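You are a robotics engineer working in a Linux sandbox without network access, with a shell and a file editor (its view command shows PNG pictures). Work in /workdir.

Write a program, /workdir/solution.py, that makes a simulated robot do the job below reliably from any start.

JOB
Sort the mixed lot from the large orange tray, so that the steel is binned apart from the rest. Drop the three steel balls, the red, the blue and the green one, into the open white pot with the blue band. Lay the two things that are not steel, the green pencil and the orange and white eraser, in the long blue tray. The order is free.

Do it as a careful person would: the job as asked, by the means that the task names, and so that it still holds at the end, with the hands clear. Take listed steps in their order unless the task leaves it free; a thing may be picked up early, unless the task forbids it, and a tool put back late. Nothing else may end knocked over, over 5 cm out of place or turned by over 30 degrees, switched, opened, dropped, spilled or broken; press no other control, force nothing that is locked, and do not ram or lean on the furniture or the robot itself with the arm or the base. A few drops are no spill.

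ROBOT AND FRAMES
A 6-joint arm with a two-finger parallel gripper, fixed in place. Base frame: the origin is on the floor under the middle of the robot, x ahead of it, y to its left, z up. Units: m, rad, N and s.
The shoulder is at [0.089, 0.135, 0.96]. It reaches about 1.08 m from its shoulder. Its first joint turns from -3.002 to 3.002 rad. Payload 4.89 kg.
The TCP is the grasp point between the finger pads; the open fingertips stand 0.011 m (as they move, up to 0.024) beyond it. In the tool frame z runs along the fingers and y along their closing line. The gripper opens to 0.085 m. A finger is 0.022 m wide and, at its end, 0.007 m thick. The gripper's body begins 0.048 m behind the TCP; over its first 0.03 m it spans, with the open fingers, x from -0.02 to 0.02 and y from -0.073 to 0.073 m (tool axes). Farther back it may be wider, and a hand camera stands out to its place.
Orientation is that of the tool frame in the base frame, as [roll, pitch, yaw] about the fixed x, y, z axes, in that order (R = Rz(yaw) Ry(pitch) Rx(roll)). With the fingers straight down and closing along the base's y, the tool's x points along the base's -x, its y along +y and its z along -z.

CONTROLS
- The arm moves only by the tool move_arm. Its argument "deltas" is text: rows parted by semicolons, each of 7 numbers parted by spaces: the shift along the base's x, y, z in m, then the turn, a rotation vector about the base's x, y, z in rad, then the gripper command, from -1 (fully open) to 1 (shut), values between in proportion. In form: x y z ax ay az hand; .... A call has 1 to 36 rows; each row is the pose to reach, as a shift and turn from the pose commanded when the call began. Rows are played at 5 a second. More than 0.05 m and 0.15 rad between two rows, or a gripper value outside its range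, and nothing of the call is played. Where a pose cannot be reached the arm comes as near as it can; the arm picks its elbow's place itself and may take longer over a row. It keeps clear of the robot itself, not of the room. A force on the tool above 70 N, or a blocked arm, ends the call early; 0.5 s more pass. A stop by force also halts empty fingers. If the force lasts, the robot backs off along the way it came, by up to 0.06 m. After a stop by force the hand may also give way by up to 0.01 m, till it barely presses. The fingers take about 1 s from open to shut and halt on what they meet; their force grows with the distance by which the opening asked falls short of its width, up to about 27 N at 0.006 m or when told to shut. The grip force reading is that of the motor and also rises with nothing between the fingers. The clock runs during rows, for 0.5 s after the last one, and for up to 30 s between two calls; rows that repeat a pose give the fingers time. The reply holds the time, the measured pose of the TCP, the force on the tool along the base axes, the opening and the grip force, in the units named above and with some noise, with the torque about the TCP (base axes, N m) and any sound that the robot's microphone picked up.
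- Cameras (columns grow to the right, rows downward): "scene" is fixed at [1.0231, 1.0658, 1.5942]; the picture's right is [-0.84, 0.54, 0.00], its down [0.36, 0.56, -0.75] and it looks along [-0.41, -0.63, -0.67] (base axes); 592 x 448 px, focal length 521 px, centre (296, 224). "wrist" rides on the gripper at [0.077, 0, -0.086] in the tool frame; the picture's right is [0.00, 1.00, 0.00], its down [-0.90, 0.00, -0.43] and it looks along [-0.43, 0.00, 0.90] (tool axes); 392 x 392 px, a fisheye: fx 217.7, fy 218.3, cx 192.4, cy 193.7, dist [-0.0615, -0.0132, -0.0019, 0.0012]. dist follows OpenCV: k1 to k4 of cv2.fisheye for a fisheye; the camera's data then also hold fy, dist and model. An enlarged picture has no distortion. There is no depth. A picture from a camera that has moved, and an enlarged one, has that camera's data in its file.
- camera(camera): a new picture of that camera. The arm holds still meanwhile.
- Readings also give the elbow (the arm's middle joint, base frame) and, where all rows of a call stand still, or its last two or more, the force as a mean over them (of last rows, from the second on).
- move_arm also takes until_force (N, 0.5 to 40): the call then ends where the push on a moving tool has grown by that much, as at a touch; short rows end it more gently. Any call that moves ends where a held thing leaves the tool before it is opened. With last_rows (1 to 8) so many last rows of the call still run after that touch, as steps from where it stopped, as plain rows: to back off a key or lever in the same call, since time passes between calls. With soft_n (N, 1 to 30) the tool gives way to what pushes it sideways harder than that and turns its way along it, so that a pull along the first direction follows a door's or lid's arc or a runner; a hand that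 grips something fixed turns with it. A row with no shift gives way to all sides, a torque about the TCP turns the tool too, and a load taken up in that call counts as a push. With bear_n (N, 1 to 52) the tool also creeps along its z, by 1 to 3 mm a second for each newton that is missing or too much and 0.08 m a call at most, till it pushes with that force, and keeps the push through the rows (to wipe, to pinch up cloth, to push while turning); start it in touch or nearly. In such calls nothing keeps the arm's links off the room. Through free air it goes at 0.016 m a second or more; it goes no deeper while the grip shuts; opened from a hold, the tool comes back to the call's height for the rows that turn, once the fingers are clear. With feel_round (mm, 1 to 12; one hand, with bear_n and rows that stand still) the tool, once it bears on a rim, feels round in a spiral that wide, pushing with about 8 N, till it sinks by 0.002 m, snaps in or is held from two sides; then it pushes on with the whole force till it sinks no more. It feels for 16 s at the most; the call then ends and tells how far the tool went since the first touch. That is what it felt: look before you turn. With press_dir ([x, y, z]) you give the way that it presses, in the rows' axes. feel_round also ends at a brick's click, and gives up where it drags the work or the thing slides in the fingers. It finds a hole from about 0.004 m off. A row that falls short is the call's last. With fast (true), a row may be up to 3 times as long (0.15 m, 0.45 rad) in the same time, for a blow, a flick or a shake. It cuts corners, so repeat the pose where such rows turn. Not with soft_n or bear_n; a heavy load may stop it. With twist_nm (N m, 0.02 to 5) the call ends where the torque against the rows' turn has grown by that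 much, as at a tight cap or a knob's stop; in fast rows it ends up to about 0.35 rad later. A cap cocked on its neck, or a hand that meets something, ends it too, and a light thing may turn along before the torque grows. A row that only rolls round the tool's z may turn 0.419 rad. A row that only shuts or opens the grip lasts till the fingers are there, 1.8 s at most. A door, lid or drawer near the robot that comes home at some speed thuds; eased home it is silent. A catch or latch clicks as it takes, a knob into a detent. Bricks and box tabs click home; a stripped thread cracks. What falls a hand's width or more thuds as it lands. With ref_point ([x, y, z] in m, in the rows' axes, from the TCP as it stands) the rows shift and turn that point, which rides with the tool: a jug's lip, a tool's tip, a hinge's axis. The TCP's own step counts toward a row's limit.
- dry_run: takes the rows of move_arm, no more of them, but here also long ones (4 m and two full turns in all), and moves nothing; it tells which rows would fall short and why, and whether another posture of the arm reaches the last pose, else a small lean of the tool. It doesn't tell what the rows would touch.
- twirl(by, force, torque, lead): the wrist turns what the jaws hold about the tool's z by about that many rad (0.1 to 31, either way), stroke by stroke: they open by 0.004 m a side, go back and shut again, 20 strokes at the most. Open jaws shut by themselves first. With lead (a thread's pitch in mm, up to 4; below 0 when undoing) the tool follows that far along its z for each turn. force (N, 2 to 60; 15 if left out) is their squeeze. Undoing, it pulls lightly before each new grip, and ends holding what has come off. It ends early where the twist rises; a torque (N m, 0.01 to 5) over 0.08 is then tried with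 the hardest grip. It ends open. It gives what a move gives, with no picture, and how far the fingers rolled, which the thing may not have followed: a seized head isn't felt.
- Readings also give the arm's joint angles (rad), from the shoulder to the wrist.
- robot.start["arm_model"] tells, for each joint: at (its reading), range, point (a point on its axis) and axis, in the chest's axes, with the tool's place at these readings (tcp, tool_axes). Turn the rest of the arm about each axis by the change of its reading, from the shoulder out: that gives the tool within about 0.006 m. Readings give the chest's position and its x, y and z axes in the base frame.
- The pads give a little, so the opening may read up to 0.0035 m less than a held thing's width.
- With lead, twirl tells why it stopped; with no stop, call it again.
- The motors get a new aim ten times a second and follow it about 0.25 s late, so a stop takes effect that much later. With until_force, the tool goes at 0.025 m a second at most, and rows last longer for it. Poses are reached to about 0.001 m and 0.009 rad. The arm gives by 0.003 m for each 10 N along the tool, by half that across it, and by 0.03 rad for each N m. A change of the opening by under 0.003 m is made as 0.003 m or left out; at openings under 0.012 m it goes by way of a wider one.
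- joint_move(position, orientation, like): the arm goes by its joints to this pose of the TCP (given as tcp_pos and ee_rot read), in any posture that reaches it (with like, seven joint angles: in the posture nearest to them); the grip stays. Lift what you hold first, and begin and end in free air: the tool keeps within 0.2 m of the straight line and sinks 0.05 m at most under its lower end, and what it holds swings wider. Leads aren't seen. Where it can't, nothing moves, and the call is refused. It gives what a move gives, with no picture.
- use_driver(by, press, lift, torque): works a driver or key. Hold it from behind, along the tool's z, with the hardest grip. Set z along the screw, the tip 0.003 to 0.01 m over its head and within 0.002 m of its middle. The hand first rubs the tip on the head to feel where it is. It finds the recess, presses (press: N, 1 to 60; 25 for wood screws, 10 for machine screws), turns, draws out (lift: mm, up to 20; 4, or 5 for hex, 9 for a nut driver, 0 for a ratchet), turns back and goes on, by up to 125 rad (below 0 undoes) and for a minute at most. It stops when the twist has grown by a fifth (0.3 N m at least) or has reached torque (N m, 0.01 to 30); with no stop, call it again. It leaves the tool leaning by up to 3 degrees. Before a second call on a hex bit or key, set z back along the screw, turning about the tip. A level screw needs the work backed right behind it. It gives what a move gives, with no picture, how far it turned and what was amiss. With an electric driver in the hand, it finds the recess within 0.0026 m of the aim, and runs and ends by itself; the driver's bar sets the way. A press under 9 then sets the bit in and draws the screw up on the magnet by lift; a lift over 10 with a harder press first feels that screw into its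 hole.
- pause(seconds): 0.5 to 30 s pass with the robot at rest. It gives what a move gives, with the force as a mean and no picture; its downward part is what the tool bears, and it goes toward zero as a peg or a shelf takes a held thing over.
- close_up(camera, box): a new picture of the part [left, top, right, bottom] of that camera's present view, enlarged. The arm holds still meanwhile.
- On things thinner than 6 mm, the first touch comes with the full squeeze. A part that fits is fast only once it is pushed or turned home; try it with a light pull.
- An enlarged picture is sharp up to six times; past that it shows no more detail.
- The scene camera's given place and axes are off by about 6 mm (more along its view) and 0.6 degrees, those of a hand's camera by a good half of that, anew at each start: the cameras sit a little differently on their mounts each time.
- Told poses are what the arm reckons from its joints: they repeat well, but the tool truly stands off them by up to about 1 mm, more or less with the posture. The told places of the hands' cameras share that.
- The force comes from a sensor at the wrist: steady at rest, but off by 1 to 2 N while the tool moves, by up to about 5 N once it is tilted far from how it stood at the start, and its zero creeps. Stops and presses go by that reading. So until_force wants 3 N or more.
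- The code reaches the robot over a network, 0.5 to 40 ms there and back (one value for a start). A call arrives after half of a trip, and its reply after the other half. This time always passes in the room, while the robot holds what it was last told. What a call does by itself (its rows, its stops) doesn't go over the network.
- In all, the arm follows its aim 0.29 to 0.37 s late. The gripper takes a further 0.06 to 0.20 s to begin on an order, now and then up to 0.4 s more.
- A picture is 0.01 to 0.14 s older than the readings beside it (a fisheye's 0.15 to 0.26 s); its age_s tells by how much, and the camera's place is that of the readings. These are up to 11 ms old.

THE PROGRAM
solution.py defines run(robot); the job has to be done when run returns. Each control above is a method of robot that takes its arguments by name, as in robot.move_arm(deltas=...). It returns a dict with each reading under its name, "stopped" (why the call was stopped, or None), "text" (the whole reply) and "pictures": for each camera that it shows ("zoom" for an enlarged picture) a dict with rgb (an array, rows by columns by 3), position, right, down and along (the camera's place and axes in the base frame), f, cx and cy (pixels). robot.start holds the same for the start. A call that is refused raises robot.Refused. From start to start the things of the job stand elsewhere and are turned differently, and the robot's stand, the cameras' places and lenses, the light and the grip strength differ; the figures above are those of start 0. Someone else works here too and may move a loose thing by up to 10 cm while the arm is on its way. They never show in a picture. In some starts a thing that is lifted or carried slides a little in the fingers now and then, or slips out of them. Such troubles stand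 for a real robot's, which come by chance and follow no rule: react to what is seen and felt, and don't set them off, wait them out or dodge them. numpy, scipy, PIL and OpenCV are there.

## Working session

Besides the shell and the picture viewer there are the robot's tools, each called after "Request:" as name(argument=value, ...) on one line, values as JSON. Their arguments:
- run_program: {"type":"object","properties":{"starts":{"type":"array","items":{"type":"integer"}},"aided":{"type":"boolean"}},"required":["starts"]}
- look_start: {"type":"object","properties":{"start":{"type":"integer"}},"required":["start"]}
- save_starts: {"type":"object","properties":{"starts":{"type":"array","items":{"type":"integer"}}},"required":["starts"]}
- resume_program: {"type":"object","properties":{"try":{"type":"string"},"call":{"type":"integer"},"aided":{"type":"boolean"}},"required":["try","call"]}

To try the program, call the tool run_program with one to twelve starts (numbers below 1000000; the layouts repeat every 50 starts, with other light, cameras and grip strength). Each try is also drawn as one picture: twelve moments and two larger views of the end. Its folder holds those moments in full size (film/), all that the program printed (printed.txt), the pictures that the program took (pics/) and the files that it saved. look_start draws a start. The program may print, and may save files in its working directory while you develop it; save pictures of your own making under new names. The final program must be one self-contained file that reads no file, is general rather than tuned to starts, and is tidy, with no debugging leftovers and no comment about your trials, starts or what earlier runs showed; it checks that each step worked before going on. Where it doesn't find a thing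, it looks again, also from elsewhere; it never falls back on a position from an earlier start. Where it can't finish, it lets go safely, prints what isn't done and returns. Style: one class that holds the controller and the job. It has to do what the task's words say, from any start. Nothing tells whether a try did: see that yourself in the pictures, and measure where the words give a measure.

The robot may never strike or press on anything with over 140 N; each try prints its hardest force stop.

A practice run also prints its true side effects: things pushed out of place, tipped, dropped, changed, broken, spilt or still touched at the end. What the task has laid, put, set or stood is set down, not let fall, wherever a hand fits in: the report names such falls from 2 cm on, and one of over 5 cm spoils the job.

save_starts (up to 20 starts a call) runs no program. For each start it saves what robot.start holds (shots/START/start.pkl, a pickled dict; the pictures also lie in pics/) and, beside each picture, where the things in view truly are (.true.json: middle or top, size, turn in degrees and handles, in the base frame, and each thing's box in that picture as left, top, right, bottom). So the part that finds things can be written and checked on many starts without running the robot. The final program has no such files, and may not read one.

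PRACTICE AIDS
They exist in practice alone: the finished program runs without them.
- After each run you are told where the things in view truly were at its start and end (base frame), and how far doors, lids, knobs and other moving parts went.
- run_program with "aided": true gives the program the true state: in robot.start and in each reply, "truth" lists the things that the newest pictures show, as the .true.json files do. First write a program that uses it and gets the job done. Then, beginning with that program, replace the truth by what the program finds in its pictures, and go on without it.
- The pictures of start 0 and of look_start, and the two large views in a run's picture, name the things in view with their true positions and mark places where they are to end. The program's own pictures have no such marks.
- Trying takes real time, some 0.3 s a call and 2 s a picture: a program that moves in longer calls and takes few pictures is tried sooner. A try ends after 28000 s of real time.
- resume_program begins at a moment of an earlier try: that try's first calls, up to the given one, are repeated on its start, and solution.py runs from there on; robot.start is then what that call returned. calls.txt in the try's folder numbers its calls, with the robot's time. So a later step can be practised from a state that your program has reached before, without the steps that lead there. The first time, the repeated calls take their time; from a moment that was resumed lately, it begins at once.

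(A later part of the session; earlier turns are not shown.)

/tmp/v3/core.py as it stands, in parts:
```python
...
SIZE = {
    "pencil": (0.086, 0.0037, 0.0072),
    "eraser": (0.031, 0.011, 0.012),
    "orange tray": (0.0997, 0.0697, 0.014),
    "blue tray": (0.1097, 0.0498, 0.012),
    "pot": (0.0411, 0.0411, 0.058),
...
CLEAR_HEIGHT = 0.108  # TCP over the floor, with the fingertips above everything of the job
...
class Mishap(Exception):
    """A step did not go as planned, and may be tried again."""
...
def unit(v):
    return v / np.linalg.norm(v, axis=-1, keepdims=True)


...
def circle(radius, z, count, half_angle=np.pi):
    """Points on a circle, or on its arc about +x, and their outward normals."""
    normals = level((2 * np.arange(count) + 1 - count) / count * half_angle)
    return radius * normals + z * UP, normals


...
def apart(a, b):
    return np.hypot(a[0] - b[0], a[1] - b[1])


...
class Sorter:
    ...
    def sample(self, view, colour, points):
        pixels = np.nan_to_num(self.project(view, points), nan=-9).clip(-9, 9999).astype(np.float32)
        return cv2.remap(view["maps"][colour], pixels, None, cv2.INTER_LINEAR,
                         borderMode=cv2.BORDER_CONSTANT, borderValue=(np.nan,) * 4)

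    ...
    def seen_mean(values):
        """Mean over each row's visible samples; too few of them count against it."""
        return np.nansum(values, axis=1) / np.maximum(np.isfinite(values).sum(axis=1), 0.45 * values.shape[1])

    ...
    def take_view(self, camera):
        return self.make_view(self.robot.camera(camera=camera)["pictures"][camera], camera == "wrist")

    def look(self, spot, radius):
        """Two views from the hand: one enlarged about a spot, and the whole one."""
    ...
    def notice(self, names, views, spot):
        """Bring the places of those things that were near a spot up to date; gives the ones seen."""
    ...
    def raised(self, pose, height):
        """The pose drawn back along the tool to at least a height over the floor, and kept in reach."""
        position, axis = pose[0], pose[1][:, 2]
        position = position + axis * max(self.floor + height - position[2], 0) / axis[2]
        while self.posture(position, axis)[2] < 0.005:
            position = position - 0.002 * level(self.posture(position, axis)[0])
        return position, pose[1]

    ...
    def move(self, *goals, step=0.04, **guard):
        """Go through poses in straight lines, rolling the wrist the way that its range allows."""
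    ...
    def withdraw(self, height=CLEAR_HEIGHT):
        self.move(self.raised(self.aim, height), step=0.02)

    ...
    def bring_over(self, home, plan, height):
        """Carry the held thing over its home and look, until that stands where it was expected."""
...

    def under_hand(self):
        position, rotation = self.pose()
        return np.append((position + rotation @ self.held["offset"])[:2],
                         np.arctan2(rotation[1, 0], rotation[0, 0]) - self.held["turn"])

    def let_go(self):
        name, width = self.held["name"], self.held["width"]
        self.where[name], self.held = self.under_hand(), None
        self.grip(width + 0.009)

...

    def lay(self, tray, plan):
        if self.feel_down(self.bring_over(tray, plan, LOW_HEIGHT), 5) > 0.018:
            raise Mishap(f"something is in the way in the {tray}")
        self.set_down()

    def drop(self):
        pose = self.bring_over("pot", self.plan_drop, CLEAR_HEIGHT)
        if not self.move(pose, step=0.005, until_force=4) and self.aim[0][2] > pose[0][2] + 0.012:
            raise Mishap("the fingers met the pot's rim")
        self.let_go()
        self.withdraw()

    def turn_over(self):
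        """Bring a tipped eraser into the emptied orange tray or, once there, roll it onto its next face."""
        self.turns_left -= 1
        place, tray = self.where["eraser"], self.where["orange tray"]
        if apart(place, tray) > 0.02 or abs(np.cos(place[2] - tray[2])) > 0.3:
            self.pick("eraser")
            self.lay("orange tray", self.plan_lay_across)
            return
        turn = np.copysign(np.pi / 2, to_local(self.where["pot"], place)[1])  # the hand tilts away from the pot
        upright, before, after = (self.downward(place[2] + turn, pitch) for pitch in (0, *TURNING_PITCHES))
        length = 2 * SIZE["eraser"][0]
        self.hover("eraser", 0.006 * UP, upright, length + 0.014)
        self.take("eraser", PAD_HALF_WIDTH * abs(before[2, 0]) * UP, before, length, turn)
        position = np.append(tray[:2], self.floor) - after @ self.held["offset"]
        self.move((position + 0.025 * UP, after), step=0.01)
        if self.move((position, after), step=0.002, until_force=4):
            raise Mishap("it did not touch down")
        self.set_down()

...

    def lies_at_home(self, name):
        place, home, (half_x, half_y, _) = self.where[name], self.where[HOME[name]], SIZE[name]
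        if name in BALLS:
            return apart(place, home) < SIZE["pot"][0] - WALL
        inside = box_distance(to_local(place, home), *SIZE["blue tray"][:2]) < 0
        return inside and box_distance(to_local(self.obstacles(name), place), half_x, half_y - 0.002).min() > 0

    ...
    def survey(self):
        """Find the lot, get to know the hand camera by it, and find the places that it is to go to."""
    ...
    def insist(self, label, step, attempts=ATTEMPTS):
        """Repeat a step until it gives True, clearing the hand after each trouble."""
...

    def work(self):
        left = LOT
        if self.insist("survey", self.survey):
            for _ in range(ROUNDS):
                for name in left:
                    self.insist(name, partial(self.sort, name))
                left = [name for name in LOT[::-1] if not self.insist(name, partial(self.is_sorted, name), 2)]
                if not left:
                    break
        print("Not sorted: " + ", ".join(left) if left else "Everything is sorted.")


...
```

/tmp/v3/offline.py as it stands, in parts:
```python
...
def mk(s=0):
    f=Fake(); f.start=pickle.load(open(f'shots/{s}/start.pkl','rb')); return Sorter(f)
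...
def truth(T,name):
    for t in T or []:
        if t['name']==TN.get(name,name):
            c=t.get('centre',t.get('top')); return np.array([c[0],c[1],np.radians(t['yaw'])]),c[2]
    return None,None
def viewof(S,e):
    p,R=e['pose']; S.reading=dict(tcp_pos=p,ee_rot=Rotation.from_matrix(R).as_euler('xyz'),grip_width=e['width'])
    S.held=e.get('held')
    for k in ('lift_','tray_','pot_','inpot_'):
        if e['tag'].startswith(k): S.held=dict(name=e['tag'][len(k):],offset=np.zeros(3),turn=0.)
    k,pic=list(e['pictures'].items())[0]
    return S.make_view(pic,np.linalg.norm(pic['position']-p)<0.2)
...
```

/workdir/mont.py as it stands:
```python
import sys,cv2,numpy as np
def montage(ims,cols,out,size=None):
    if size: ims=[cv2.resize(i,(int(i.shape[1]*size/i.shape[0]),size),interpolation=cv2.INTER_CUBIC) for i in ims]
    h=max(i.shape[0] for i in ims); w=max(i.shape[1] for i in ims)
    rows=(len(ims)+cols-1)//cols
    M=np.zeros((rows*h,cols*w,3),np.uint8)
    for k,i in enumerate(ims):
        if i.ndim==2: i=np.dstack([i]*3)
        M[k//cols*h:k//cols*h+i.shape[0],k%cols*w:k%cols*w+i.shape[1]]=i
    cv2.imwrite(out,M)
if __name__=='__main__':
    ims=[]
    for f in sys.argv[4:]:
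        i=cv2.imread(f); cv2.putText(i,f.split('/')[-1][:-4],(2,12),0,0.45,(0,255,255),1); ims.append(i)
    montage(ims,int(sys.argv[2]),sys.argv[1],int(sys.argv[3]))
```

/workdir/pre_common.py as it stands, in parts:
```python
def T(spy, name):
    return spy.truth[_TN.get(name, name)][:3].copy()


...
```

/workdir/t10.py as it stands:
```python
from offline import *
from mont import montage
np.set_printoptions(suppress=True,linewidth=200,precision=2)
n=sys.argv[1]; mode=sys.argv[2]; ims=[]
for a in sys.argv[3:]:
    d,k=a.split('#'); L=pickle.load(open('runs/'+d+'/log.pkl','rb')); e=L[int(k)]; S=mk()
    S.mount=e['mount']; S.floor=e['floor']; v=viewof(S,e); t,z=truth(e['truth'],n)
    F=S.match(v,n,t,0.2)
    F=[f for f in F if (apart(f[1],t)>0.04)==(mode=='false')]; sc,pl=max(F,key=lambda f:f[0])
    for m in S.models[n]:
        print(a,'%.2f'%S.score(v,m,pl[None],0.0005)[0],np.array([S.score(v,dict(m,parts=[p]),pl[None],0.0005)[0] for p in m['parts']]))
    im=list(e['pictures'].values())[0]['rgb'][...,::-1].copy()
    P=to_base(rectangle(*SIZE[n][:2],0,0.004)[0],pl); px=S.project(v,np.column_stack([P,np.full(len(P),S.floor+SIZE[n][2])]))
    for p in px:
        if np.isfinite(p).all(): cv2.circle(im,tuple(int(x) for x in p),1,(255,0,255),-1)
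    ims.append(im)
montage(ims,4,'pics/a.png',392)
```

View /workdir/pics/a.png

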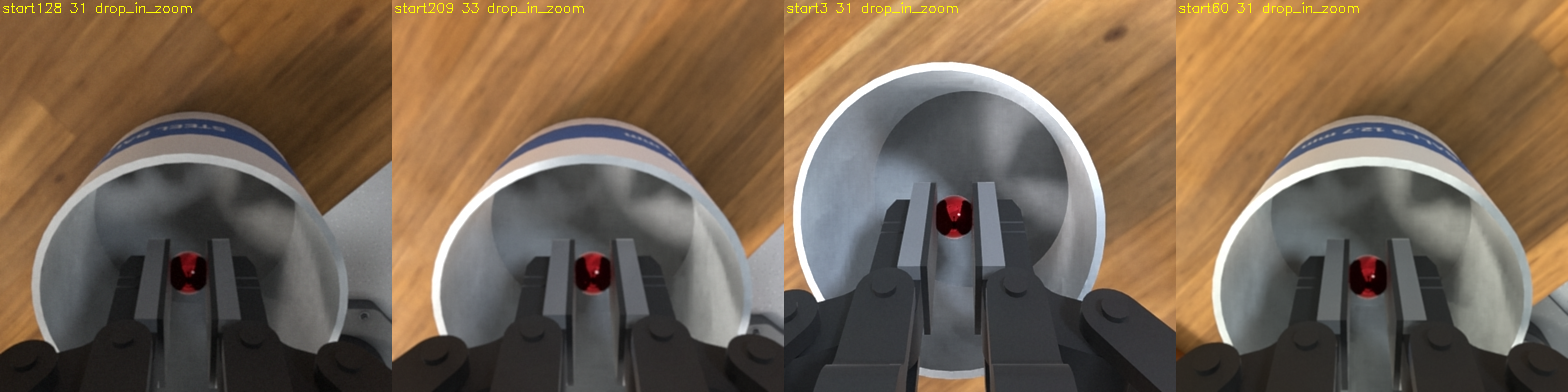

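```bash
cd /workdir; python3 - <<'E'
s=open('core.py').read()
old=s[s.index('    def drop(self'):s.index('    def turn_over(self')]
new='''    def drop(self):
        """Let go of the held ball once the pot is seen to stand around the fingers."""
        pose = self.bring_over("pot", self.plan_drop, CLEAR_HEIGHT)
        if not self.move(pose, step=0.005, until_force=4) and self.aim[0][2] > pose[0][2] + 0.012:
            raise Mishap("the fingers met the pot's rim")
        pot = self.where["pot"]
        if not self.notice(["pot"], self.look(pot, 0.07), pot) or apart(self.where["pot"], pot) > 0.015:
            raise Mishap("the pot has moved")
        self.let_go()
        self.withdraw()

'''
s=s.replace(old,new)
s=s.replace('''    def lay(self, tray, plan):
''','''    def lay(self, tray, plan):
        """Lower the held thing into a tray till it touches, and leave it there."""
''')
s=s.replace('''    def under_hand(self):
''','''    def under_hand(self):
        """The place of the held thing."""
''')
s=s.replace('''    def lies_at_home(self, name):
''','''    def lies_at_home(self, name):
        """Whether a thing, as last seen, is inside its home and rests on no wall and on no other thing."""
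''')
s=s.replace('''    def work(self):
''','''    def work(self):
        """Sort the lot, look it all over, and take up again what is not in its place."""
''')
open('core.py','w').write(s)
E
awk 'length>120' core.py; python3 -m pyflakes core.py 2>&1 | head; cat core.py devwrap.py > solution.py
```

```text
python3.13: No module named pyflakes
```

Request:
run_program(starts=[250,256,261,263,265,267,268,273,275,277], aided=true)

```text
start 250: the program ran to its end; ended at 296 s after 216 calls; force stops 0; side effects: none; picture: runs/024_start250/film.png
truly, at the start (base frame, m): ball pot middle [0.984, 0.43, 0.83], turned 38.0 degrees; eraser middle [0.671, 0.644, 0.808], turned -45.0 degrees; blue rail tray top [0.493, 0.808, 0.802], turned -42.0 degrees; pencil middle [0.661, 0.562, 0.806], turned -45.0 degrees
truly, at the end (base frame, m): ball pot middle [0.984, 0.43, 0.83], turned 38.0 degrees; eraser middle [0.503, 0.817, 0.808], turned -42.0 degrees; blue rail tray top [0.493, 0.808, 0.802], turned -42.0 degrees; pencil middle [0.481, 0.791, 0.806], turned -43.0 degrees; blue rail tray middle [0.493, 0.808, 0.807], turned -42.0 degrees; bench scale tare button middle [0.595, 0.96, 0.819], slid to -0.0 (shut 0.0, open 0.002); orange battery middle [0.674, 0.849, 0.807], turned -41.0 degrees; orange battery middle [0.696, 0.871, 0.807], turned -53.0 degrees; yellow battery tray middle [0.703, 0.845, 0.805], turned -39.0 degrees; grey battery middle [0.725, 0.828, 0.807], turned 33.0 degrees; orange block tray middle [0.689, 0.591, 0.808], turned -45.0 degrees; bench scale middle [0.608, 1.061, 0.809], turned -40.0 degrees; silver ball middle [0.799, 0.777, 0.811], turned -45.0 degrees; wooden ball dish middle [0.802, 0.76, 0.811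], turned -45.0 degrees; test key middle [0.82, 0.888, 0.818], slid to -0.0 (shut 0.0, open 0.003); battery tester middle [0.811, 0.907, 0.808], turned -37.0 degrees
truly, parts that move: yellow release key slides from 0 (shut) to 5 (open) mm: -0 at the start, -0 to -0 on the way, -0 at the end; green lever turns from 0 (shut) to 360 (open) degrees: -0 at the start, -0 to -0 on the way, -0 at the end; bench scale tare button slides from 0 (shut) to 2 (open) mm: -0 at the start, -0 to -0 on the way, -0 at the end; test key slides from 0 (shut) to 3 (open) mm: -0 at the start, -0 to -0 on the way, -0 at the end; lift switch slides from 0 (shut) to 5 (open) mm: 0 at the start, 0 to 0 on the way, 0 at the end
eraser: the fingers missed it
Everything is sorted.
END 295.9 cpu 35

start 256: the program ran to its end; ended at 266 s after 194 calls; force stops 0; side effects: none; picture: runs/024_start256/film.png
truly, at the start (base frame, m): ball pot middle [0.887, 0.237, 0.83], turned 101.0 degrees; eraser middle [0.636, 0.537, 0.808], turned -45.0 degrees; blue rail tray top [0.383, 0.738, 0.802], turned 148.0 degrees; pencil middle [0.626, 0.456, 0.806], turned -45.0 degrees
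truly, at the end (base frame, m): red ball middle [0.869, 0.262, 0.808], turned 82.0 degrees; ball pot middle [0.888, 0.236, 0.83], turned 101.0 degrees; green ball middle [0.887, 0.236, 0.808], turned -48.0 degrees; eraser middle [0.391, 0.752, 0.808], turned -31.0 degrees; blue rail tray top [0.383, 0.739, 0.802], turned 149.0 degrees; pencil middle [0.374, 0.72, 0.806], turned -31.0 degrees; blue rail tray middle [0.383, 0.739, 0.807], turned 149.0 degrees; bench scale tare button middle [0.56, 0.853, 0.819], slid to -0.0 (shut 0.0, open 0.002); orange battery middle [0.639, 0.742, 0.807], turned -41.0 degrees; orange battery middle [0.661, 0.764, 0.807], turned -53.0 degrees; yellow battery tray middle [0.668, 0.739, 0.805], turned -39.0 degrees; bench scale middle [0.573, 0.955, 0.809], turned -40.0 degrees; grey battery middle [0.69, 0.721, 0.807], turned 33.0 degrees; orange block tray middle [0.654, 0.484, 0.808], turned -45.0 degrees; silver ball middle [0.764, 0.67, 0.811], turned -45.0 degrees; wooden ball dish middle [0.767, 0.654, 0.811], turned -45.0 degrees
truly, parts that move: yellow release key slides from 0 (shut) to 5 (open) mm: -0 at the start, -0 to -0 on the way, -0 at the end; teal release key slides from 0 (shut) to 5 (open) mm: -0 at the start, -0 to -0 on the way, -0 at the end; green lever turns from 0 (shut) to 360 (open) degrees: -0 at the start, -0 to -0 on the way, -0 at the end; lift switch slides from 0 (shut) to 5 (open) mm: 0 at the start, 0 to 0 on the way, 0 at the end; bench scale tare button slides from 0 (shut) to 2 (open) mm: -0 at the start, -0 to -0 on the way, -0 at the end; test key slides from 0 (shut) to 3 (open) mm: -0 at the start, -0 to -0 on the way, -0 at the end
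Everything is sorted.
END 265.9 cpu 30

start 261: the program ran to its end; ended at 260 s after 191 calls; force stops 0; side effects: none; picture: runs/024_start261/film.png
truly, at the start (base frame, m): red ball middle [0.725, 0.605, 0.808], turned -45.0 degrees; ball pot middle [0.975, 0.304, 0.83], turned -98.0 degrees; blue ball middle [0.693, 0.58, 0.808], turned -45.0 degrees; green ball middle [0.682, 0.633, 0.808], turned -45.0 degrees; eraser middle [0.636, 0.679, 0.808], turned -45.0 degrees; blue rail tray top [0.443, 0.759, 0.802], turned -56.0 degrees; pencil middle [0.626, 0.598, 0.806], turned -45.0 degrees
truly, at the end (base frame, m): ball pot middle [0.975, 0.304, 0.83], turned -98.0 degrees; green ball middle [0.965, 0.275, 0.808], turned -118.0 degrees; eraser middle [0.454, 0.767, 0.808], turned -56.0 degrees; blue rail tray top [0.443, 0.759, 0.802], turned -56.0 degrees; pencil middle [0.426, 0.745, 0.806], turned -55.0 degrees; blue rail tray middle [0.443, 0.759, 0.807], turned -56.0 degrees; orange battery middle [0.638, 0.884, 0.807], turned -41.0 degrees; orange block tray middle [0.654, 0.626, 0.808], turned -45.0 degrees; bench scale tare button middle [0.559, 0.995, 0.819], slid to -0.0 (shut 0.0, open 0.002); yellow battery tray middle [0.668, 0.881, 0.805], turned -39.0 degrees; orange battery middle [0.66, 0.906, 0.807], turned -53.0 degrees; grey battery middle [0.69, 0.863, 0.807], turned 33.0 degrees; silver ball middle [0.763, 0.812, 0.811], turned -45.0 degrees; wooden ball dish middle [0.767, 0.796, 0.811], turned -45.0 degrees; bench scale middle [0.572, 1.096, 0.809], turned -40.0 degrees; test key middle [0.785, 0.923, 0.818], slid to -0.0 (shut 0.0, open 0.003)
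truly, parts that move: yellow release key slides from 0 (shut) to 5 (open) mm: -0 at the start, -0 to -0 on the way, -0 at the end; green lever turns from 0 (shut) to 360 (open) degrees: -0 at the start, -0 to -0 on the way, -0 at the end; lift switch slides from 0 (shut) to 5 (open) mm: 0 at the start, 0 to 0 on the way, 0 at the end; bench scale tare button slides from 0 (shut) to 2 (open) mm: -0 at the start, -0 to -0 on the way, -0 at the end; test key slides from 0 (shut) to 3 (open) mm: -0 at the start, -0 to -0 on the way, -0 at the end
Everything is sorted.
END 259.8 cpu 30

start 263: the program ran to its end; ended at 270 s after 191 calls; force stops 0; side effects: none; picture: runs/024_start263/film.png
truly, at the start (base frame, m): red ball middle [0.725, 0.534, 0.808], turned -45.0 degrees; ball pot middle [0.878, 0.37, 0.83], turned 42.0 degrees; blue ball middle [0.693, 0.509, 0.808], turned -45.0 degrees; green ball middle [0.682, 0.562, 0.808], turned -45.0 degrees; eraser middle [0.636, 0.608, 0.808], turned -45.0 degrees; blue rail tray top [0.364, 0.835, 0.802], turned 86.0 degrees; pencil middle [0.626, 0.527, 0.806], turned -45.0 degrees
truly, at the end (base frame, m): red ball middle [0.849, 0.383, 0.808], turned 85.0 degrees; ball pot middle [0.878, 0.37, 0.83], turned 42.0 degrees; green ball middle [0.877, 0.371, 0.808], turned -39.0 degrees; eraser middle [0.381, 0.835, 0.808], turned -94.0 degrees; blue rail tray top [0.364, 0.835, 0.802], turned 86.0 degrees; pencil middle [0.345, 0.835, 0.806], turned -94.0 degrees; blue rail tray middle [0.364, 0.835, 0.807], turned 86.0 degrees; bench scale tare button middle [0.56, 0.924, 0.819], slid to -0.0 (shut 0.0, open 0.002); orange battery middle [0.639, 0.813, 0.807], turned -41.0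 degrees; bench scale middle [0.573, 1.025, 0.809], turned -40.0 degrees; orange battery middle [0.661, 0.835, 0.807], turned -53.0 degrees; yellow battery tray middle [0.668, 0.81, 0.805], turned -39.0 degrees; grey battery middle [0.69, 0.792, 0.807], turned 33.0 degrees; orange block tray middle [0.654, 0.555, 0.808], turned -45.0 degrees
truly, parts that move: yellow release key slides from 0 (shut) to 5 (open) mm: -0 at the start, -0 to -0 on the way, -0 at the end; green lever turns from 0 (shut) to 360 (open) degrees: -0 at the start, -0 to -0 on the way, -0 at the end; bench scale tare button slides from 0 (shut) to 2 (open) mm: -0 at the start, -0 to -0 on the way, -0 at the end; test key slides from 0 (shut) to 3 (open) mm: -0 at the start, -0 to -0 on the way, -0 at the end
Everything is sorted.
END 269.5 cpu 31

start 265: the program ran to its end; ended at 355 s after 234 calls; force stops 0; side effects: none; picture: runs/024_start265/film.png
truly, at the start (base frame, m): red ball middle [0.76, 0.499, 0.808], turned -45.0 degrees; ball pot middle [1.011, 0.242, 0.83], turned 61.0 degrees; blue ball middle [0.728, 0.474, 0.808], turned -45.0 degrees; green ball middle [0.718, 0.527, 0.808], turned -45.0 degrees; eraser middle [0.672, 0.573, 0.808], turned -45.0 degrees; blue rail tray top [0.447, 0.808, 0.802], turned 177.0 degrees; pencil middle [0.661, 0.492, 0.806], turned -45.0 degrees
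truly, at the end (base frame, m): ball pot middle [1.011, 0.242, 0.83], turned 61.0 degrees; blue ball middle [1.029, 0.261, 0.808], turned -21.0 degrees; green ball middle [1.01, 0.275, 0.808], turned 97.0 degrees; eraser middle [0.448, 0.82, 0.808], turned -3.0 degrees; blue rail tray top [0.447, 0.808, 0.802], turned 177.0 degrees; pencil middle [0.447, 0.786, 0.806], turned -3.0 degrees; blue rail tray middle [0.447, 0.808, 0.807], turned 177.0 degrees; bench scale tare button middle [0.595, 0.889, 0.819], slid to -0.0 (shut 0.0, open 0.002); orange battery middle [0.674, 0.778, 0.807], turned -41.0 degrees; orange battery middle [0.696, 0.8, 0.807], turned -53.0 degrees; yellow battery tray middle [0.703, 0.775, 0.805], turned -39.0 degrees; bench scale middle [0.608, 0.99, 0.809], turned -40.0 degrees; grey battery middle [0.725, 0.757, 0.807], turned 33.0 degrees; silver ball middle [0.799, 0.706, 0.811], turned -45.0 degrees; orange block tray middle [0.69, 0.52, 0.808], turned -45.0 degrees; battery tester middle [0.811, 0.836, 0.808], turned -37.0 degrees
truly, parts that move: yellow release key slides from 0 (shut) to 5 (open) mm: -0 at the start, -0 to -0 on the way, -0 at the end; green lever turns from 0 (shut) to 360 (open) degrees: -0 at the start, -0 to -0 on the way, -0 at the end; lift switch slides from 0 (shut) to 5 (open) mm: 0 at the start, 0 to 0 on the way, 0 at the end; bench scale tare button slides from 0 (shut) to 2 (open) mm: -0 at the start, -0 to -0 on the way, -0 at the end; test key slides from 0 (shut) to 3 (open) mm: -0 at the start, -0 to -0 on the way, -0 at the end
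pencil: stopped in row 21: the held thing left the tool; the commanded pose is now the measured one
pencil: the fingers missed it
Everything is sorted.
END 355.3 cpu 39

start 267: the program ran to its end; ended at 259 s after 185 calls; force stops 0; side effects: none; picture: runs/024_start267/film.png
truly, at the start (base frame, m): ball pot middle [0.956, 0.32, 0.83], turned -136.0 degrees; eraser middle [0.601, 0.573, 0.808], turned -45.0 degrees; blue rail tray top [0.357, 0.791, 0.802], turned 143.0 degrees; pencil middle [0.59, 0.491, 0.806], turned -45.0 degrees
truly, at the end (base frame, m): red ball middle [0.93, 0.337, 0.808], turned 62.0 degrees; ball pot middle [0.956, 0.319, 0.83], turned -135.0 degrees; green ball middle [0.955, 0.323, 0.808], turned 0.0 degrees; eraser middle [0.367, 0.805, 0.808], turned -37.0 degrees; blue rail tray top [0.357, 0.791, 0.802], turned 143.0 degrees; pencil middle [0.346, 0.774, 0.806], turned -37.0 degrees; blue rail tray middle [0.357, 0.791, 0.807], turned 143.0 degrees; bench scale tare button middle [0.524, 0.889, 0.819], slid to -0.0 (shut 0.0, open 0.002); orange battery middle [0.603, 0.778, 0.807], turned -41.0 degrees; orange battery middle [0.625, 0.8, 0.807], turned -53.0 degrees; bench scale middle [0.537, 0.99, 0.809], turned -40.0 degrees; yellow battery tray middle [0.633, 0.774, 0.805], turned -39.0 degrees; grey battery middle [0.655, 0.757, 0.807], turned 33.0 degrees; orange block tray middle [0.619, 0.52, 0.808], turned -45.0 degrees; silver ball middle [0.728, 0.706, 0.811], turned -45.0 degrees; wooden ball dish middle [0.732, 0.689, 0.811], turned -45.0 degrees
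truly, parts that move: yellow release key slides from 0 (shut) to 5 (open) mm: -0 at the start, -0 to -0 on the way, -0 at the end; test key slides from 0 (shut) to 3 (open) mm: -0 at the start, -0 to -0 on the way, -0 at the end; green lever turns from 0 (shut) to 360 (open) degrees: -0 at the start, -0 to -0 on the way, -0 at the end; teal release key slides from 0 (shut) to 5 (open) mm: -0 at the start, -0 to -0 on the way, -0 at the end; lift switch slides from 0 (shut) to 5 (open) mm: 0 at the start, 0 to 0 on the way, 0 at the end; bench scale tare button slides from 0 (shut) to 2 (open) mm: -0 at the start, -0 to -0 on the way, -0 at the end; tester bay contact spring slides from 0 (shut) to 2 (open) mm: -0 at the start, -0 to -0 on the way, -0 at the end
Everything is sorted.
END 259.0 cpu 29

start 268: the program ran to its end; ended at 276 s after 188 calls; force stops 0; side effects: none; picture: runs/024_start268/film.png
truly, at the start (base frame, m): ball pot middle [0.936, 0.237, 0.83], turned -124.0 degrees; eraser middle [0.636, 0.608, 0.808], turned -45.0 degrees; blue rail tray top [0.37, 0.784, 0.802], turned 69.0 degrees; pencil middle [0.626, 0.527, 0.806], turned -45.0 degrees
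truly, at the end (base frame, m): ball pot middle [0.936, 0.237, 0.83], turned -124.0 degrees; eraser middle [0.385, 0.782, 0.808], turned 69.0 degrees; blue rail tray top [0.37, 0.784, 0.802], turned 69.0 degrees; pencil middle [0.349, 0.79, 0.806], turned -111.0 degrees; blue rail tray middle [0.37, 0.784, 0.807], turned 69.0 degrees; bench scale tare button middle [0.559, 0.924, 0.819], slid to -0.0 (shut 0.0, open 0.002); orange battery middle [0.638, 0.813, 0.807], turned -41.0 degrees; orange battery middle [0.66, 0.835, 0.807], turned -53.0 degrees; yellow battery tray middle [0.668, 0.81, 0.805], turned -39.0 degrees; bench scale middle [0.572, 1.026, 0.809], turned -40.0 degrees; grey battery middle [0.69, 0.792, 0.807], turned 33.0 degrees; orange block tray middle [0.654, 0.555, 0.808], turned -45.0 degrees
truly, parts that move: yellow release key slides from 0 (shut) to 5 (open) mm: -0 at the start, -0 to -0 on the way, -0 at the end; green lever turns from 0 (shut) to 360 (open) degrees: -0 at the start, -0 to -0 on the way, -0 at the end; lift switch slides from 0 (shut) to 5 (open) mm: 0 at the start, 0 to 0 on the way, 0 at the end; bench scale tare button slides from 0 (shut) to 2 (open) mm: -0 at the start, -0 to -0 on the way, -0 at the end; test key slides from 0 (shut) to 3 (open) mm: -0 at the start, -0 to -0 on the way, -0 at the end
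Everything is sorted.
END 276.4 cpu 29

start 273: the program ran to its end; ended at 266 s after 192 calls; force stops 0; side effects: none; picture: runs/024_start273/film.png
truly, at the start (base frame, m): red ball middle [0.654, 0.534, 0.808], turned -45.0 degrees; ball pot middle [0.844, 0.306, 0.83], turned -3.0 degrees; blue ball middle [0.622, 0.509, 0.808], turned -45.0 degrees; green ball middle [0.611, 0.562, 0.808], turned -45.0 degrees; eraser middle [0.565, 0.608, 0.808], turned -45.0 degrees; blue rail tray top [0.364, 0.739, 0.802], turned 51.0 degrees; pencil middle [0.555, 0.527, 0.806], turned -45.0 degrees
truly, at the end (base frame, m): red ball middle [0.836, 0.302, 0.808], turned 155.0 degrees; ball pot middle [0.844, 0.306, 0.83], turned -3.0 degrees; eraser middle [0.352, 0.75, 0.808], turned 51.0 degrees; blue rail tray top [0.364, 0.739, 0.802], turned 51.0 degrees; pencil middle [0.376, 0.726, 0.806], turned -130.0 degrees; blue rail tray middle [0.364, 0.739, 0.807], turned 51.0 degrees; orange battery middle [0.568, 0.813, 0.807], turned -41.0 degrees; bench scale tare button middle [0.489, 0.924, 0.819], slid to -0.0 (shut 0.0, open 0.002); yellow battery tray middle [0.597, 0.81, 0.805], turned -39.0 degrees; orange battery middle [0.59, 0.835, 0.807], turned -53.0 degrees; grey battery middle [0.619, 0.792, 0.807], turned 33.0 degrees; orange block tray middle [0.583, 0.555, 0.808], turned -45.0 degrees; silver ball middle [0.693, 0.741, 0.811], turned -45.0 degrees; wooden ball dish middle [0.696, 0.725, 0.811], turned -45.0 degrees; bench scale middle [0.502, 1.026, 0.809], turned -40.0 degrees; tester bay contact spring middle [0.693, 0.894, 0.814], slid to -0.0 (shut 0.0, open 0.002)
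truly, parts that move: yellow release key slides from 0 (shut) to 5 (open) mm: -0 at the start, -0 to -0 on the way, -0 at the end; green lever turns from 0 (shut) to 360 (open) degrees: -0 at the start, -0 to -0 on the way, -0 at the end; lift switch slides from 0 (shut) to 5 (open) mm: 0 at the start, 0 to 0 on the way, 0 at the end; bench scale tare button slides from 0 (shut) to 2 (open) mm: -0 at the start, -0 to -0 on the way, -0 at the end; tester bay contact spring slides from 0 (shut) to 2 (open) mm: -0 at the start, -0 to -0 on the way, -0 at the end
Everything is sorted.
END 265.7 cpu 29

start 275: the program ran to its end; ended at 255 s after 182 calls; force stops 0; side effects: none; picture: runs/024_start275/film.png
truly, at the start (base frame, m): red ball middle [0.725, 0.534, 0.808], turned -45.0 degrees; ball pot middle [0.87, 0.412, 0.83], turned 172.0 degrees; blue ball middle [0.693, 0.509, 0.808], turned -45.0 degrees; green ball middle [0.682, 0.562, 0.808], turned -45.0 degrees; eraser middle [0.636, 0.608, 0.808], turned -45.0 degrees; blue rail tray top [0.355, 0.8, 0.802], turned -6.0 degrees; pencil middle [0.626, 0.527, 0.806], turned -45.0 degrees; orange block tray middle [0.654, 0.555, 0.808], turned -45.0 degrees; blue rail tray middle [0.355, 0.8, 0.807], turned -6.0 degrees
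truly, at the end (base frame, m): ball pot middle [0.87, 0.411, 0.83], turned 172.0 degrees; eraser middle [0.357, 0.815, 0.808], turned -6.0 degrees; blue rail tray top [0.355, 0.801, 0.802], turned -6.0 degrees; pencil middle [0.355, 0.778, 0.806], turned -6.0 degrees; blue rail tray middle [0.355, 0.801, 0.807], turned -6.0 degrees; bench scale tare button middle [0.56, 0.924, 0.819], slid to -0.0 (shut 0.0, open 0.002); orange battery middle [0.639, 0.813, 0.807], turned -41.0 degrees; orange battery middle [0.661, 0.835, 0.807], turned -53.0 degrees; yellow battery tray middle [0.668, 0.81, 0.805], turned -39.0 degrees; bench scale middle [0.573, 1.025, 0.809], turned -40.0 degrees; grey battery middle [0.69, 0.792, 0.807], turned 33.0 degrees; orange block tray middle [0.654, 0.555, 0.808], turned -45.0 degrees; silver ball middle [0.764, 0.741, 0.811], turned -45.0 degrees; wooden ball dish middle [0.767, 0.725, 0.811], turned -45.0 degrees
truly, parts that move: yellow release key slides from 0 (shut) to 5 (open) mm: -0 at the start, -0 to -0 on the way, -0 at the end; green lever turns from 0 (shut) to 360 (open) degrees: -0 at the start, -0 to -0 on the way, -0 at the end; bench scale tare button slides from 0 (shut) to 2 (open) mm: -0 at the start, -0 to -0 on the way, -0 at the end; test key slides from 0 (shut) to 3 (open) mm: -0 at the start, -0 to -0 on the way, -0 at the end; teal release key slides from 0 (shut) to 5 (open) mm: -0 at the start, -0 to -0 on the way, -0 at the end
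Everything is sorted.
END 254.9 cpu 28

start 277: the program ran to its end; ended at 259 s after 188 calls; force stops 0; side effects: none; picture: runs/024_start277/film.png
truly, at the start (base frame, m): red ball middle [0.725, 0.534, 0.808], turned -45.0 degrees; ball pot middle [0.916, 0.417, 0.83], turned 26.0 degrees; blue ball middle [0.693, 0.509, 0.808], turned -45.0 degrees; green ball middle [0.682, 0.562, 0.808], turned -45.0 degrees; eraser middle [0.636, 0.608, 0.808], turned -45.0 degrees; blue rail tray top [0.459, 0.75, 0.802], turned 64.0 degrees; pencil middle [0.626, 0.527, 0.806], turned -45.0 degrees
truly, at the end (base frame, m): ball pot middle [0.917, 0.417, 0.83], turned 26.0 degrees; eraser middle [0.474, 0.745, 0.808], turned -116.0 degrees; blue rail tray top [0.459, 0.75, 0.802], turned 64.0 degrees; pencil middle [0.439, 0.758, 0.806], turned -116.0 degrees; blue rail tray middle [0.459, 0.75, 0.807], turned 64.0 degrees; bench scale tare button middle [0.56, 0.924, 0.819], slid to -0.0 (shut 0.0, open 0.002); orange battery middle [0.639, 0.813, 0.807], turned -41.0 degrees; orange battery middle [0.661, 0.835, 0.807], turned -53.0 degrees; yellow battery tray middle [0.668, 0.81, 0.805], turned -39.0 degrees; grey battery middle [0.69, 0.792, 0.807], turned 33.0 degrees; orange block tray middle [0.654, 0.555, 0.808], turned -45.0 degrees; bench scale middle [0.573, 1.025, 0.809], turned -40.0 degrees; silver ball middle [0.764, 0.741, 0.811], turned -45.0 degrees; wooden ball dish middle [0.767, 0.725, 0.811], turned -45.0 degrees; test key middle [0.785, 0.852, 0.818], slid to -0.0 (shut 0.0, open 0.003); battery tester middle [0.776, 0.871, 0.808], turned -37.0 degrees
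truly, parts that move: yellow release key slides from 0 (shut) to 5 (open) mm: -0 at the start, -0 to -0 on the way, -0 at the end; green lever turns from 0 (shut) to 360 (open) degrees: -0 at the start, -0 to -0 on the way, -0 at the end; teal release key slides from 0 (shut) to 5 (open) mm: -0 at the start, -0 to -0 on the way, -0 at the end; bench scale tare button slides from 0 (shut) to 2 (open) mm: -0 at the start, -0 to -0 on the way, -0 at the end; test key slides from 0 (shut) to 3 (open) mm: -0 at the start, -0 to -0 on the way, -0 at the end
Everything is sorted.
END 259.4 cpu 30
```

```bash
cd /workdir; python3 summ.py 'runs/024*' | grep -v "^== \|^calib\|^survey" | cut -c1-200; grep -A24 "left the tool" runs/024_start265/dev.txt | grep -v "ball\|eraser" | cut -c1-170
```

```text
      [212.3] TRUE eraser [ 0.672  0.644 -0.785  0.808] -> [0.644 0.584 0.808] -45.0 tilt 0
   eraser: the fingers missed it
      [174.3] TRUE eraser [ 0.637  0.608 -0.785  0.808] -> [0.615 0.547 0.808] -45.0 tilt 0
      [74.9] STOP stopped in row 21: the held thing left the tool; the commanded pose is now the measured one [0.4476, 0.787, 0.8649] 0.0  stopped in row 21: the held thing left the tool; the c
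   pencil: stopped in row 21: the held thing left the tool; the commanded pose is now the measured one
      [101.8] TRUE pencil [ 0.483  0.739 -0.175  0.804] -> [0.493 0.648 0.804] -9.0 tilt 126
   pencil: the fingers missed it
drop      pot          n= 60 score min 0.59 (024_start263#49) med 0.85 err med [0.4 0.7 0. ] max [4.5 2.6 0. ] (024_start263#61)
lay       blue tray    n= 21 score min 0.84 (024_start250#83) med 0.89 err med [0.6 0.5 0.2] max [2.5 1.9 0.6] (024_start268#71)
lay       pencil       n= 11 score min 0.91 (024_start256#75) med 0.93 err med [1.4 0.9 0.5] max [3.5 2.3 1.3] (024_start275#67)
locate    ball         n=164 score min 0.85 (024_start261#61) med 0.91 err med [0.5 0.7 0. ] max [1.6 2.5 0. ] (024_start261#83)
locate    blue ball    n= 88 score min 0.83 (024_start261#31) med 0.89 err med [0.5 0.4 0. ] max [1.6 1.7 0. ] (024_start268#63)
locate    blue tray    n= 58 score min 0.78 (024_start261#29) med 0.87 err med [0.6 0.6 0.3] max [2.8 4.1 0.6] (024_start261#65)
locate    eraser       n= 83 score min 0.83 (024_start261#31) med 0.93 err med [0.7 0.6 0.2] max [2.3 2.  1.1] (024_start263#25)
locate    orange tray  n= 65 score min 0.70 (024_start273#1) med 0.81 err med [0.6 0.3 0. ] max [4.  2.9 0.4] (024_start263#33)
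locate    pencil       n= 54 score min 0.88 (024_start256#35) med 0.92 err med [0.6 0.6 0.3] max [2.1 1.7 0.6] (024_start263#89)
locate    pot          n= 74 score min 0.83 (024_start267#19) med 0.86 err med [0.6 0.5 0. ] max [1.7 1.9 0. ] (024_start263#53)
pick      ball         n= 20 score min 0.95 (024_start256#61) med 0.96 err med [0.4 0.5 0. ] max [0.9 1.6 0. ] (024_start268#57)
pick      blue ball    n= 10 score min 0.90 (024_start250#47) med 0.91 err med [0.7 0.5 0. ] max [1.4 0.9 0. ] (024_start267#45)
pick      eraser       n= 11 score min 0.91 (024_start261#69) med 0.92 err med [1.  0.5 0.6] max [2.  1.4 0.9] (024_start268#69)
pick      pencil       n= 12 score min 0.88 (024_start265#41) med 0.93 err med [1.5 0.5 0. ] max [2.1 1.  0.5] (024_start268#27)
   [74.9] STOP stopped in row 21: the held thing left the tool; the commanded pose is now the measured one [0.4476, 0.787, 0.8649] 0.0  stopped in row 21: the held thing 
pencil: stopped in row 21: the held thing left the tool; the commanded pose is now the measured one
  [74.9] let go pencil w 0.0 at [0.448 0.787 0.865] lean 0.00 F [-0.3, 0.4, -0.4]
  [86.1] #31 locate_pencil_zoom: find pencil ['0.96/0.70'] [0.483 0.739 6.112] err -0.1 -0.2 0.2
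  [88.8] #33 locate_pencil_zoom: find pencil ['0.96/0.70'] [0.483 0.739 6.116] err -0.1 0.0 0.4
  [88.8] #33 locate_pencil_zoom: find blue tray ['0.87/0.71', '0.88/0.63'] [0.448 0.806 3.094] err -1.1 2.3 0.3
GRASP pencil [[0.0509, -0.0086, 0.0], [0.0, 0.0, -1.0], 0.0114, 0.0074, 0.0] t 0.1
  [99.5] #35 pick_pencil_zoom: find pencil ['0.96/0.69'] [0.482 0.739 6.116] err -0.9 0.1 0.4
   [101.8] TRUE pencil [ 0.483  0.739 -0.175  0.804] -> [0.493 0.648 0.804] -9.0 tilt 126
  [106.0] touch h=-3.0 z=0.8239 aimerr [-0.   0.1  0.1] xyerr [ 0.4 -0.1] F [-0.3, 0.5, 1.0] lean 0.00
  [109.2] shut 0.0 F [-0.3, 0.4, 0.2]
pencil: the fingers missed it
  [120.9] #37 locate_pencil_zoom: find pencil ['0.96/0.71'] [0.493 0.648 6.124] err -0.4 0.2 -0.1
  [123.8] #39 locate_pencil_zoom: find pencil ['0.93/0.65'] [0.492 0.648 6.116] err -0.6 0.4 -0.6
  [123.8] #39 locate_pencil_zoom: find blue tray ['0.85/0.74', '0.88/0.73'] [0.447 0.805 3.094] err -0.3 3.0 0.3
GRASP pencil [[0.0, 0.0, 0.0], [0.0, 0.0, -1.0], 0.0234, 0.0074, 3.1416] t 0.0
  [132.6] #41 pick_pencil_zoom: find pencil ['0.88/0.72'] [0.494 0.648 6.135] err 0.5 0.5 0.5
  [139.0] touch h=-2.7 z=0.8239 aimerr [0.2 0.3 0.1] xyerr [-0.  0.] F [-0.6, 0.6, 0.9] lean 0.00
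  [142.2] shut 0.0069 F [-0.4, 0.2, 0.5]
  [147.2] #43 lay_pencil_zoom: find blue tray ['0.90/0.79'] [0.449 0.808 3.097] err -2.0 -0.6 0.4
  [153.4] touch h=-0.7 z=0.8271 aimerr [-0.7 -0.2  0.1] xyerr [-0.2 -0.2] F [-0.1, 0.8, 1.0] lean 0.00
  [154.7] let go pencil w 0.0069 at [0.448 0.788 0.828] lean 0.00 F [-0.2, 0.6, -0.1]
  [161.4] #45 locate_pencil_zoom: find pencil ['0.93'] [ 0.448  0.786 -0.049] err 1.4 -0.0 0.2
  [161.4] #45 locate_pencil_zoom: find blue tray ['0.89/0.68'] [0.446 0.808 3.094] err 0.5 -0.3 0.3
```

```bash
cd /workdir; grep -h "drop_" runs/024*/dev.txt | awk 'NR%2==0' | cut -c1-110 | sed 's/.*find pot//' | sort | head -8; python3 t10.py pot true '024_start263#49' '024_start263#61' '024_start263#48' '023_start128#31'
```

```text
 ['0.51/0.35', '0.64/0.36'] [ 0.879  0.369 -0.215] err 0.8 -0.6
 ['0.57/0.38', '0.59/0.35'] [ 0.879  0.369 -0.069] err 1.2 -1.2
 ['0.65/0.27', '0.59/0.31'] [ 0.882  0.367 -0.252] err 4.5 -2.6
 ['0.78/0.34', '0.77'] [ 0.87   0.412 -0.099] err 0.1 -0.0
 ['0.78/0.35', '0.80/0.43'] [0.871 0.412 0.074] err 0.9 0.6
 ['0.79/0.29', '0.79/0.58'] [ 0.956  0.319 -0.191] err -0.5 -0.5
 ['0.79/0.32', '0.77/0.41'] [ 0.887  0.237 -0.218] err 0.5 -0.5
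 ['0.79/0.32', '0.79/0.36'] [ 0.888  0.237 -0.12 ] err 1.1 -0.5
024_start263#49 0.57 [0.26 0.59 0.77 0.89 0.58]
024_start263#49 0.55 [0.26 0.59 0.58 1.01]
024_start263#61 0.59 [0.26 0.56 0.82 0.96 0.62]
024_start263#61 0.53 [0.26 0.56 0.55 1.01]
024_start263#48 0.59 [0.26 0.57 0.89 0.96 0.58]
024_start263#48 0.49 [0.26 0.57 0.4  1.01]
023_start128#31 0.79 [0.75 0.71 0.86 0.91 0.73]
023_start128#31 0.64 [0.75 0.71 0.31 1.01]
```

View /workdir/pics/a.png

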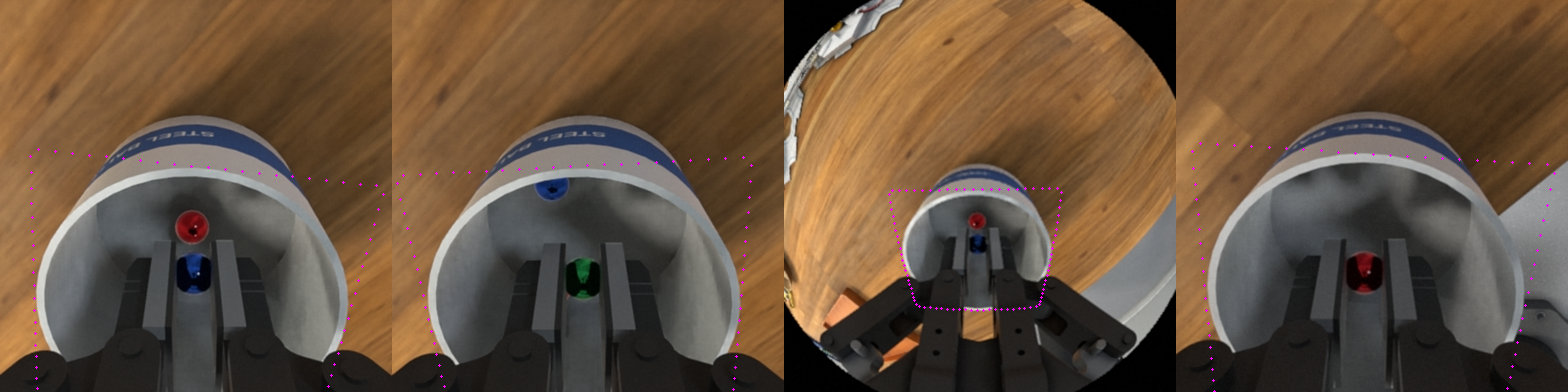

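```bash
cd /workdir; python3 - <<'E'
s=open('core.py').read()
old=s[s.index('    def drop(self'):s.index('    def turn_over(self')]
new='''    def drop(self):
        """Lower the held ball into the pot and let go, unless the bench shows where the pot's mouth should be."""
        pose = self.bring_over("pot", self.plan_drop, CLEAR_HEIGHT)
        if not self.move(pose, step=0.005, until_force=4) and self.aim[0][2] > pose[0][2] + 0.012:
            raise Mishap("the fingers met the pot's rim")
        mouth = circle(0.035, self.floor + SIZE["pot"][2], 48)[0] + (*self.where["pot"][:2], 0)
        if self.seen_mean(self.sample(self.take_view("wrist"), "warm", mouth[None]), 0.01)[0] > 0.5:
            raise Mishap("the pot is no longer under the hand")
        self.let_go()
        self.withdraw()

'''
s=s.replace(old,new)
open('core.py','w').write(s)
E
awk 'length>120' core.py; cat > t14.py <<'E'
from offline import *
R=[]
for d in sorted(glob.glob('runs/024*')+glob.glob('runs/023*')):
    L=pickle.load(open(d+'/log.pkl','rb')); S=mk()
    for k,e in enumerate(L):
        if e['tag'].startswith('drop') and not e['tag'].endswith('zoom') and e['pose'][0][2]<0.875 and 'wrist' in e['pictures']:
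            S.mount=e['mount']; S.floor=e['floor']; v=viewof(S,e); t,_=truth(e['truth'],'pot')
            m=circle(0.035,S.floor+0.058,48)[0]+(*t[:2],0); w=S.sample(v,'warm',m[None])
            x=e['pose'][1][:,0]*(1,1,0)
            R.append((S.seen_mean(w,0.01)[0],np.isfinite(w).sum(),S.seen_mean(S.sample(v,'warm',m[None]+0.1*unit(x)),0.01)[0]))
R=np.array(R); print(len(R),'warm max',R[:,0].max(),'visible min',R[:,1].min(),'bench min',R[:,2].min())
E
python3 t14.py
```

```text
34 warm max 0.0 visible min 9.0 bench min 0.3830554485321045
```

```bash
cd /workdir; cat > pre7.py <<'E'


def prestep(S, spy):
    S.survey()
    real = S.bring_over; n = []
    def fake(home, plan, height):
        pose = real(home, plan, height)
        if not n:
            n.append(1)
            d = unit(S.where['orange tray'][:2] - S.where['pot'][:2])
            S.where['pot'] = S.where['pot'] + np.append(d * 0.1, 0)
            pose = plan(); S.move(S.raised(pose, height))
        return pose
    S.bring_over = fake
    print('RESULT', S.insist('red ball', partial(S.sort, 'red ball')), apart(T(spy, 'red ball'), T(spy, 'pot')))
E
cat core.py devwrap.py pre_common.py pre7.py > solution.py
```

```text
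(no output)
```

Request:
run_program(starts=[263,6], aided=true)

```text
start 263: the program ran to its end; ended at 133 s after 86 calls; force stops 0; side effects: none; picture: runs/025_start263/film.png
truly, at the start (base frame, m): red ball middle [0.725, 0.534, 0.808], turned -45.0 degrees; ball pot middle [0.878, 0.37, 0.83], turned 42.0 degrees; blue ball middle [0.693, 0.509, 0.808], turned -45.0 degrees; green ball middle [0.682, 0.562, 0.808], turned -45.0 degrees; eraser middle [0.636, 0.608, 0.808], turned -45.0 degrees; blue rail tray top [0.364, 0.835, 0.802], turned 86.0 degrees; pencil middle [0.626, 0.527, 0.806], turned -45.0 degrees
truly, at the end (base frame, m): red ball middle [0.876, 0.371, 0.808], turned 51.0 degrees; ball pot middle [0.878, 0.37, 0.83], turned 42.0 degrees; blue ball middle [0.693, 0.509, 0.808], turned -45.0 degrees; green ball middle [0.682, 0.562, 0.808], turned -45.0 degrees; eraser middle [0.636, 0.608, 0.808], turned -45.0 degrees; blue rail tray top [0.364, 0.835, 0.802], turned 86.0 degrees; pencil middle [0.626, 0.527, 0.806], turned -45.0 degrees; orange block tray middle [0.654, 0.555, 0.808], turned -45.0 degrees; yellow release key middle [0.917, 0.618, 0.838], slid to -0.0 (shut 0.0, open 0.005); medium rail middle [0.997, 0.559, 0.818], turned -45.0 degrees; green lever middle [1.061, 0.495, 0.858], turned to -0.0 degrees (shut 0.0, open 360.0); start tile middle [0.933, 0.622, 0.825], turned -45.0 degrees; ball lift middle [1.061, 0.494, 0.856], turned -45.0 degrees; gold ball middle [1.061, 0.495, 0.814], turned -45.0 degrees; riser block middle [0.933, 0.622, 0.806], turned -105.0 degrees; black wire middle [1.087, 0.459, 0.811]
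truly, parts that move: yellow release key slides from 0 (shut) to 5 (open) mm: -0 at the start, -0 to -0 on the way, -0 at the end; green lever turns from 0 (shut) to 360 (open) degrees: -0 at the start, -0 to -0 on the way, -0 at the end; bench scale tare button slides from 0 (shut) to 2 (open) mm: -0 at the start, -0 to -0 on the way, -0 at the end
red ball: the pot is no longer under the hand
RESULT True 0.0022360679774997916
END 133.2 cpu 15

start 6: the program ran to its end; ended at 129 s after 86 calls; force stops 0; side effects: none; picture: runs/025_start6/film.png
truly, at the start (base frame, m): red ball middle [0.725, 0.463, 0.808], turned -45.0 degrees; ball pot middle [0.887, 0.237, 0.83], turned 101.0 degrees; blue ball middle [0.693, 0.439, 0.808], turned -45.0 degrees; green ball middle [0.682, 0.492, 0.808], turned -45.0 degrees; eraser middle [0.636, 0.538, 0.808], turned -45.0 degrees; blue rail tray top [0.383, 0.738, 0.802], turned 149.0 degrees; pencil middle [0.626, 0.456, 0.806], turned -45.0 degrees
truly, at the end (base frame, m): red ball middle [0.888, 0.238, 0.808], turned 42.0 degrees; ball pot middle [0.887, 0.237, 0.83], turned 101.0 degrees; blue ball middle [0.693, 0.439, 0.808], turned -45.0 degrees; green ball middle [0.682, 0.492, 0.808], turned -45.0 degrees; eraser middle [0.636, 0.538, 0.808], turned -45.0 degrees; blue rail tray top [0.383, 0.738, 0.802], turned 149.0 degrees; pencil middle [0.626, 0.456, 0.806], turned -45.0 degrees; green lever middle [1.06, 0.425, 0.858], turned to -0.0 degrees (shut 0.0, open 360.0); ball lift middle [1.061, 0.424, 0.856], turned -45.0 degrees; orange block tray middle [0.654, 0.485, 0.808], turned -45.0 degrees; medium rail middle [0.997, 0.488, 0.818], turned -45.0 degrees; gold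 ball middle [1.06, 0.425, 0.814], turned -45.0 degrees; black wire middle [1.087, 0.388, 0.811]; red wire middle [1.091, 0.385, 0.814]; yellow release key middle [0.917, 0.548, 0.838], slid to -0.0 (shut 0.0, open 0.005); start tile middle [0.933, 0.552, 0.825], turned -45.0 degrees
truly, parts that move: yellow release key slides from 0 (shut) to 5 (open) mm: -0 at the start, -0 to -0 on the way, -0 at the end; green lever turns from 0 (shut) to 360 (open) degrees: -0 at the start, -0 to -0 on the way, -0 at the end; bench scale tare button slides from 0 (shut) to 2 (open) mm: -0 at the start, -0 to -0 on the way, -0 at the end; lift switch slides from 0 (shut) to 5 (open) mm: 0 at the start, 0 to 0 on the way, 0 at the end
red ball: the pot is no longer under the hand
RESULT True 0.0014142135623730963
END 129.4 cpu 14
```

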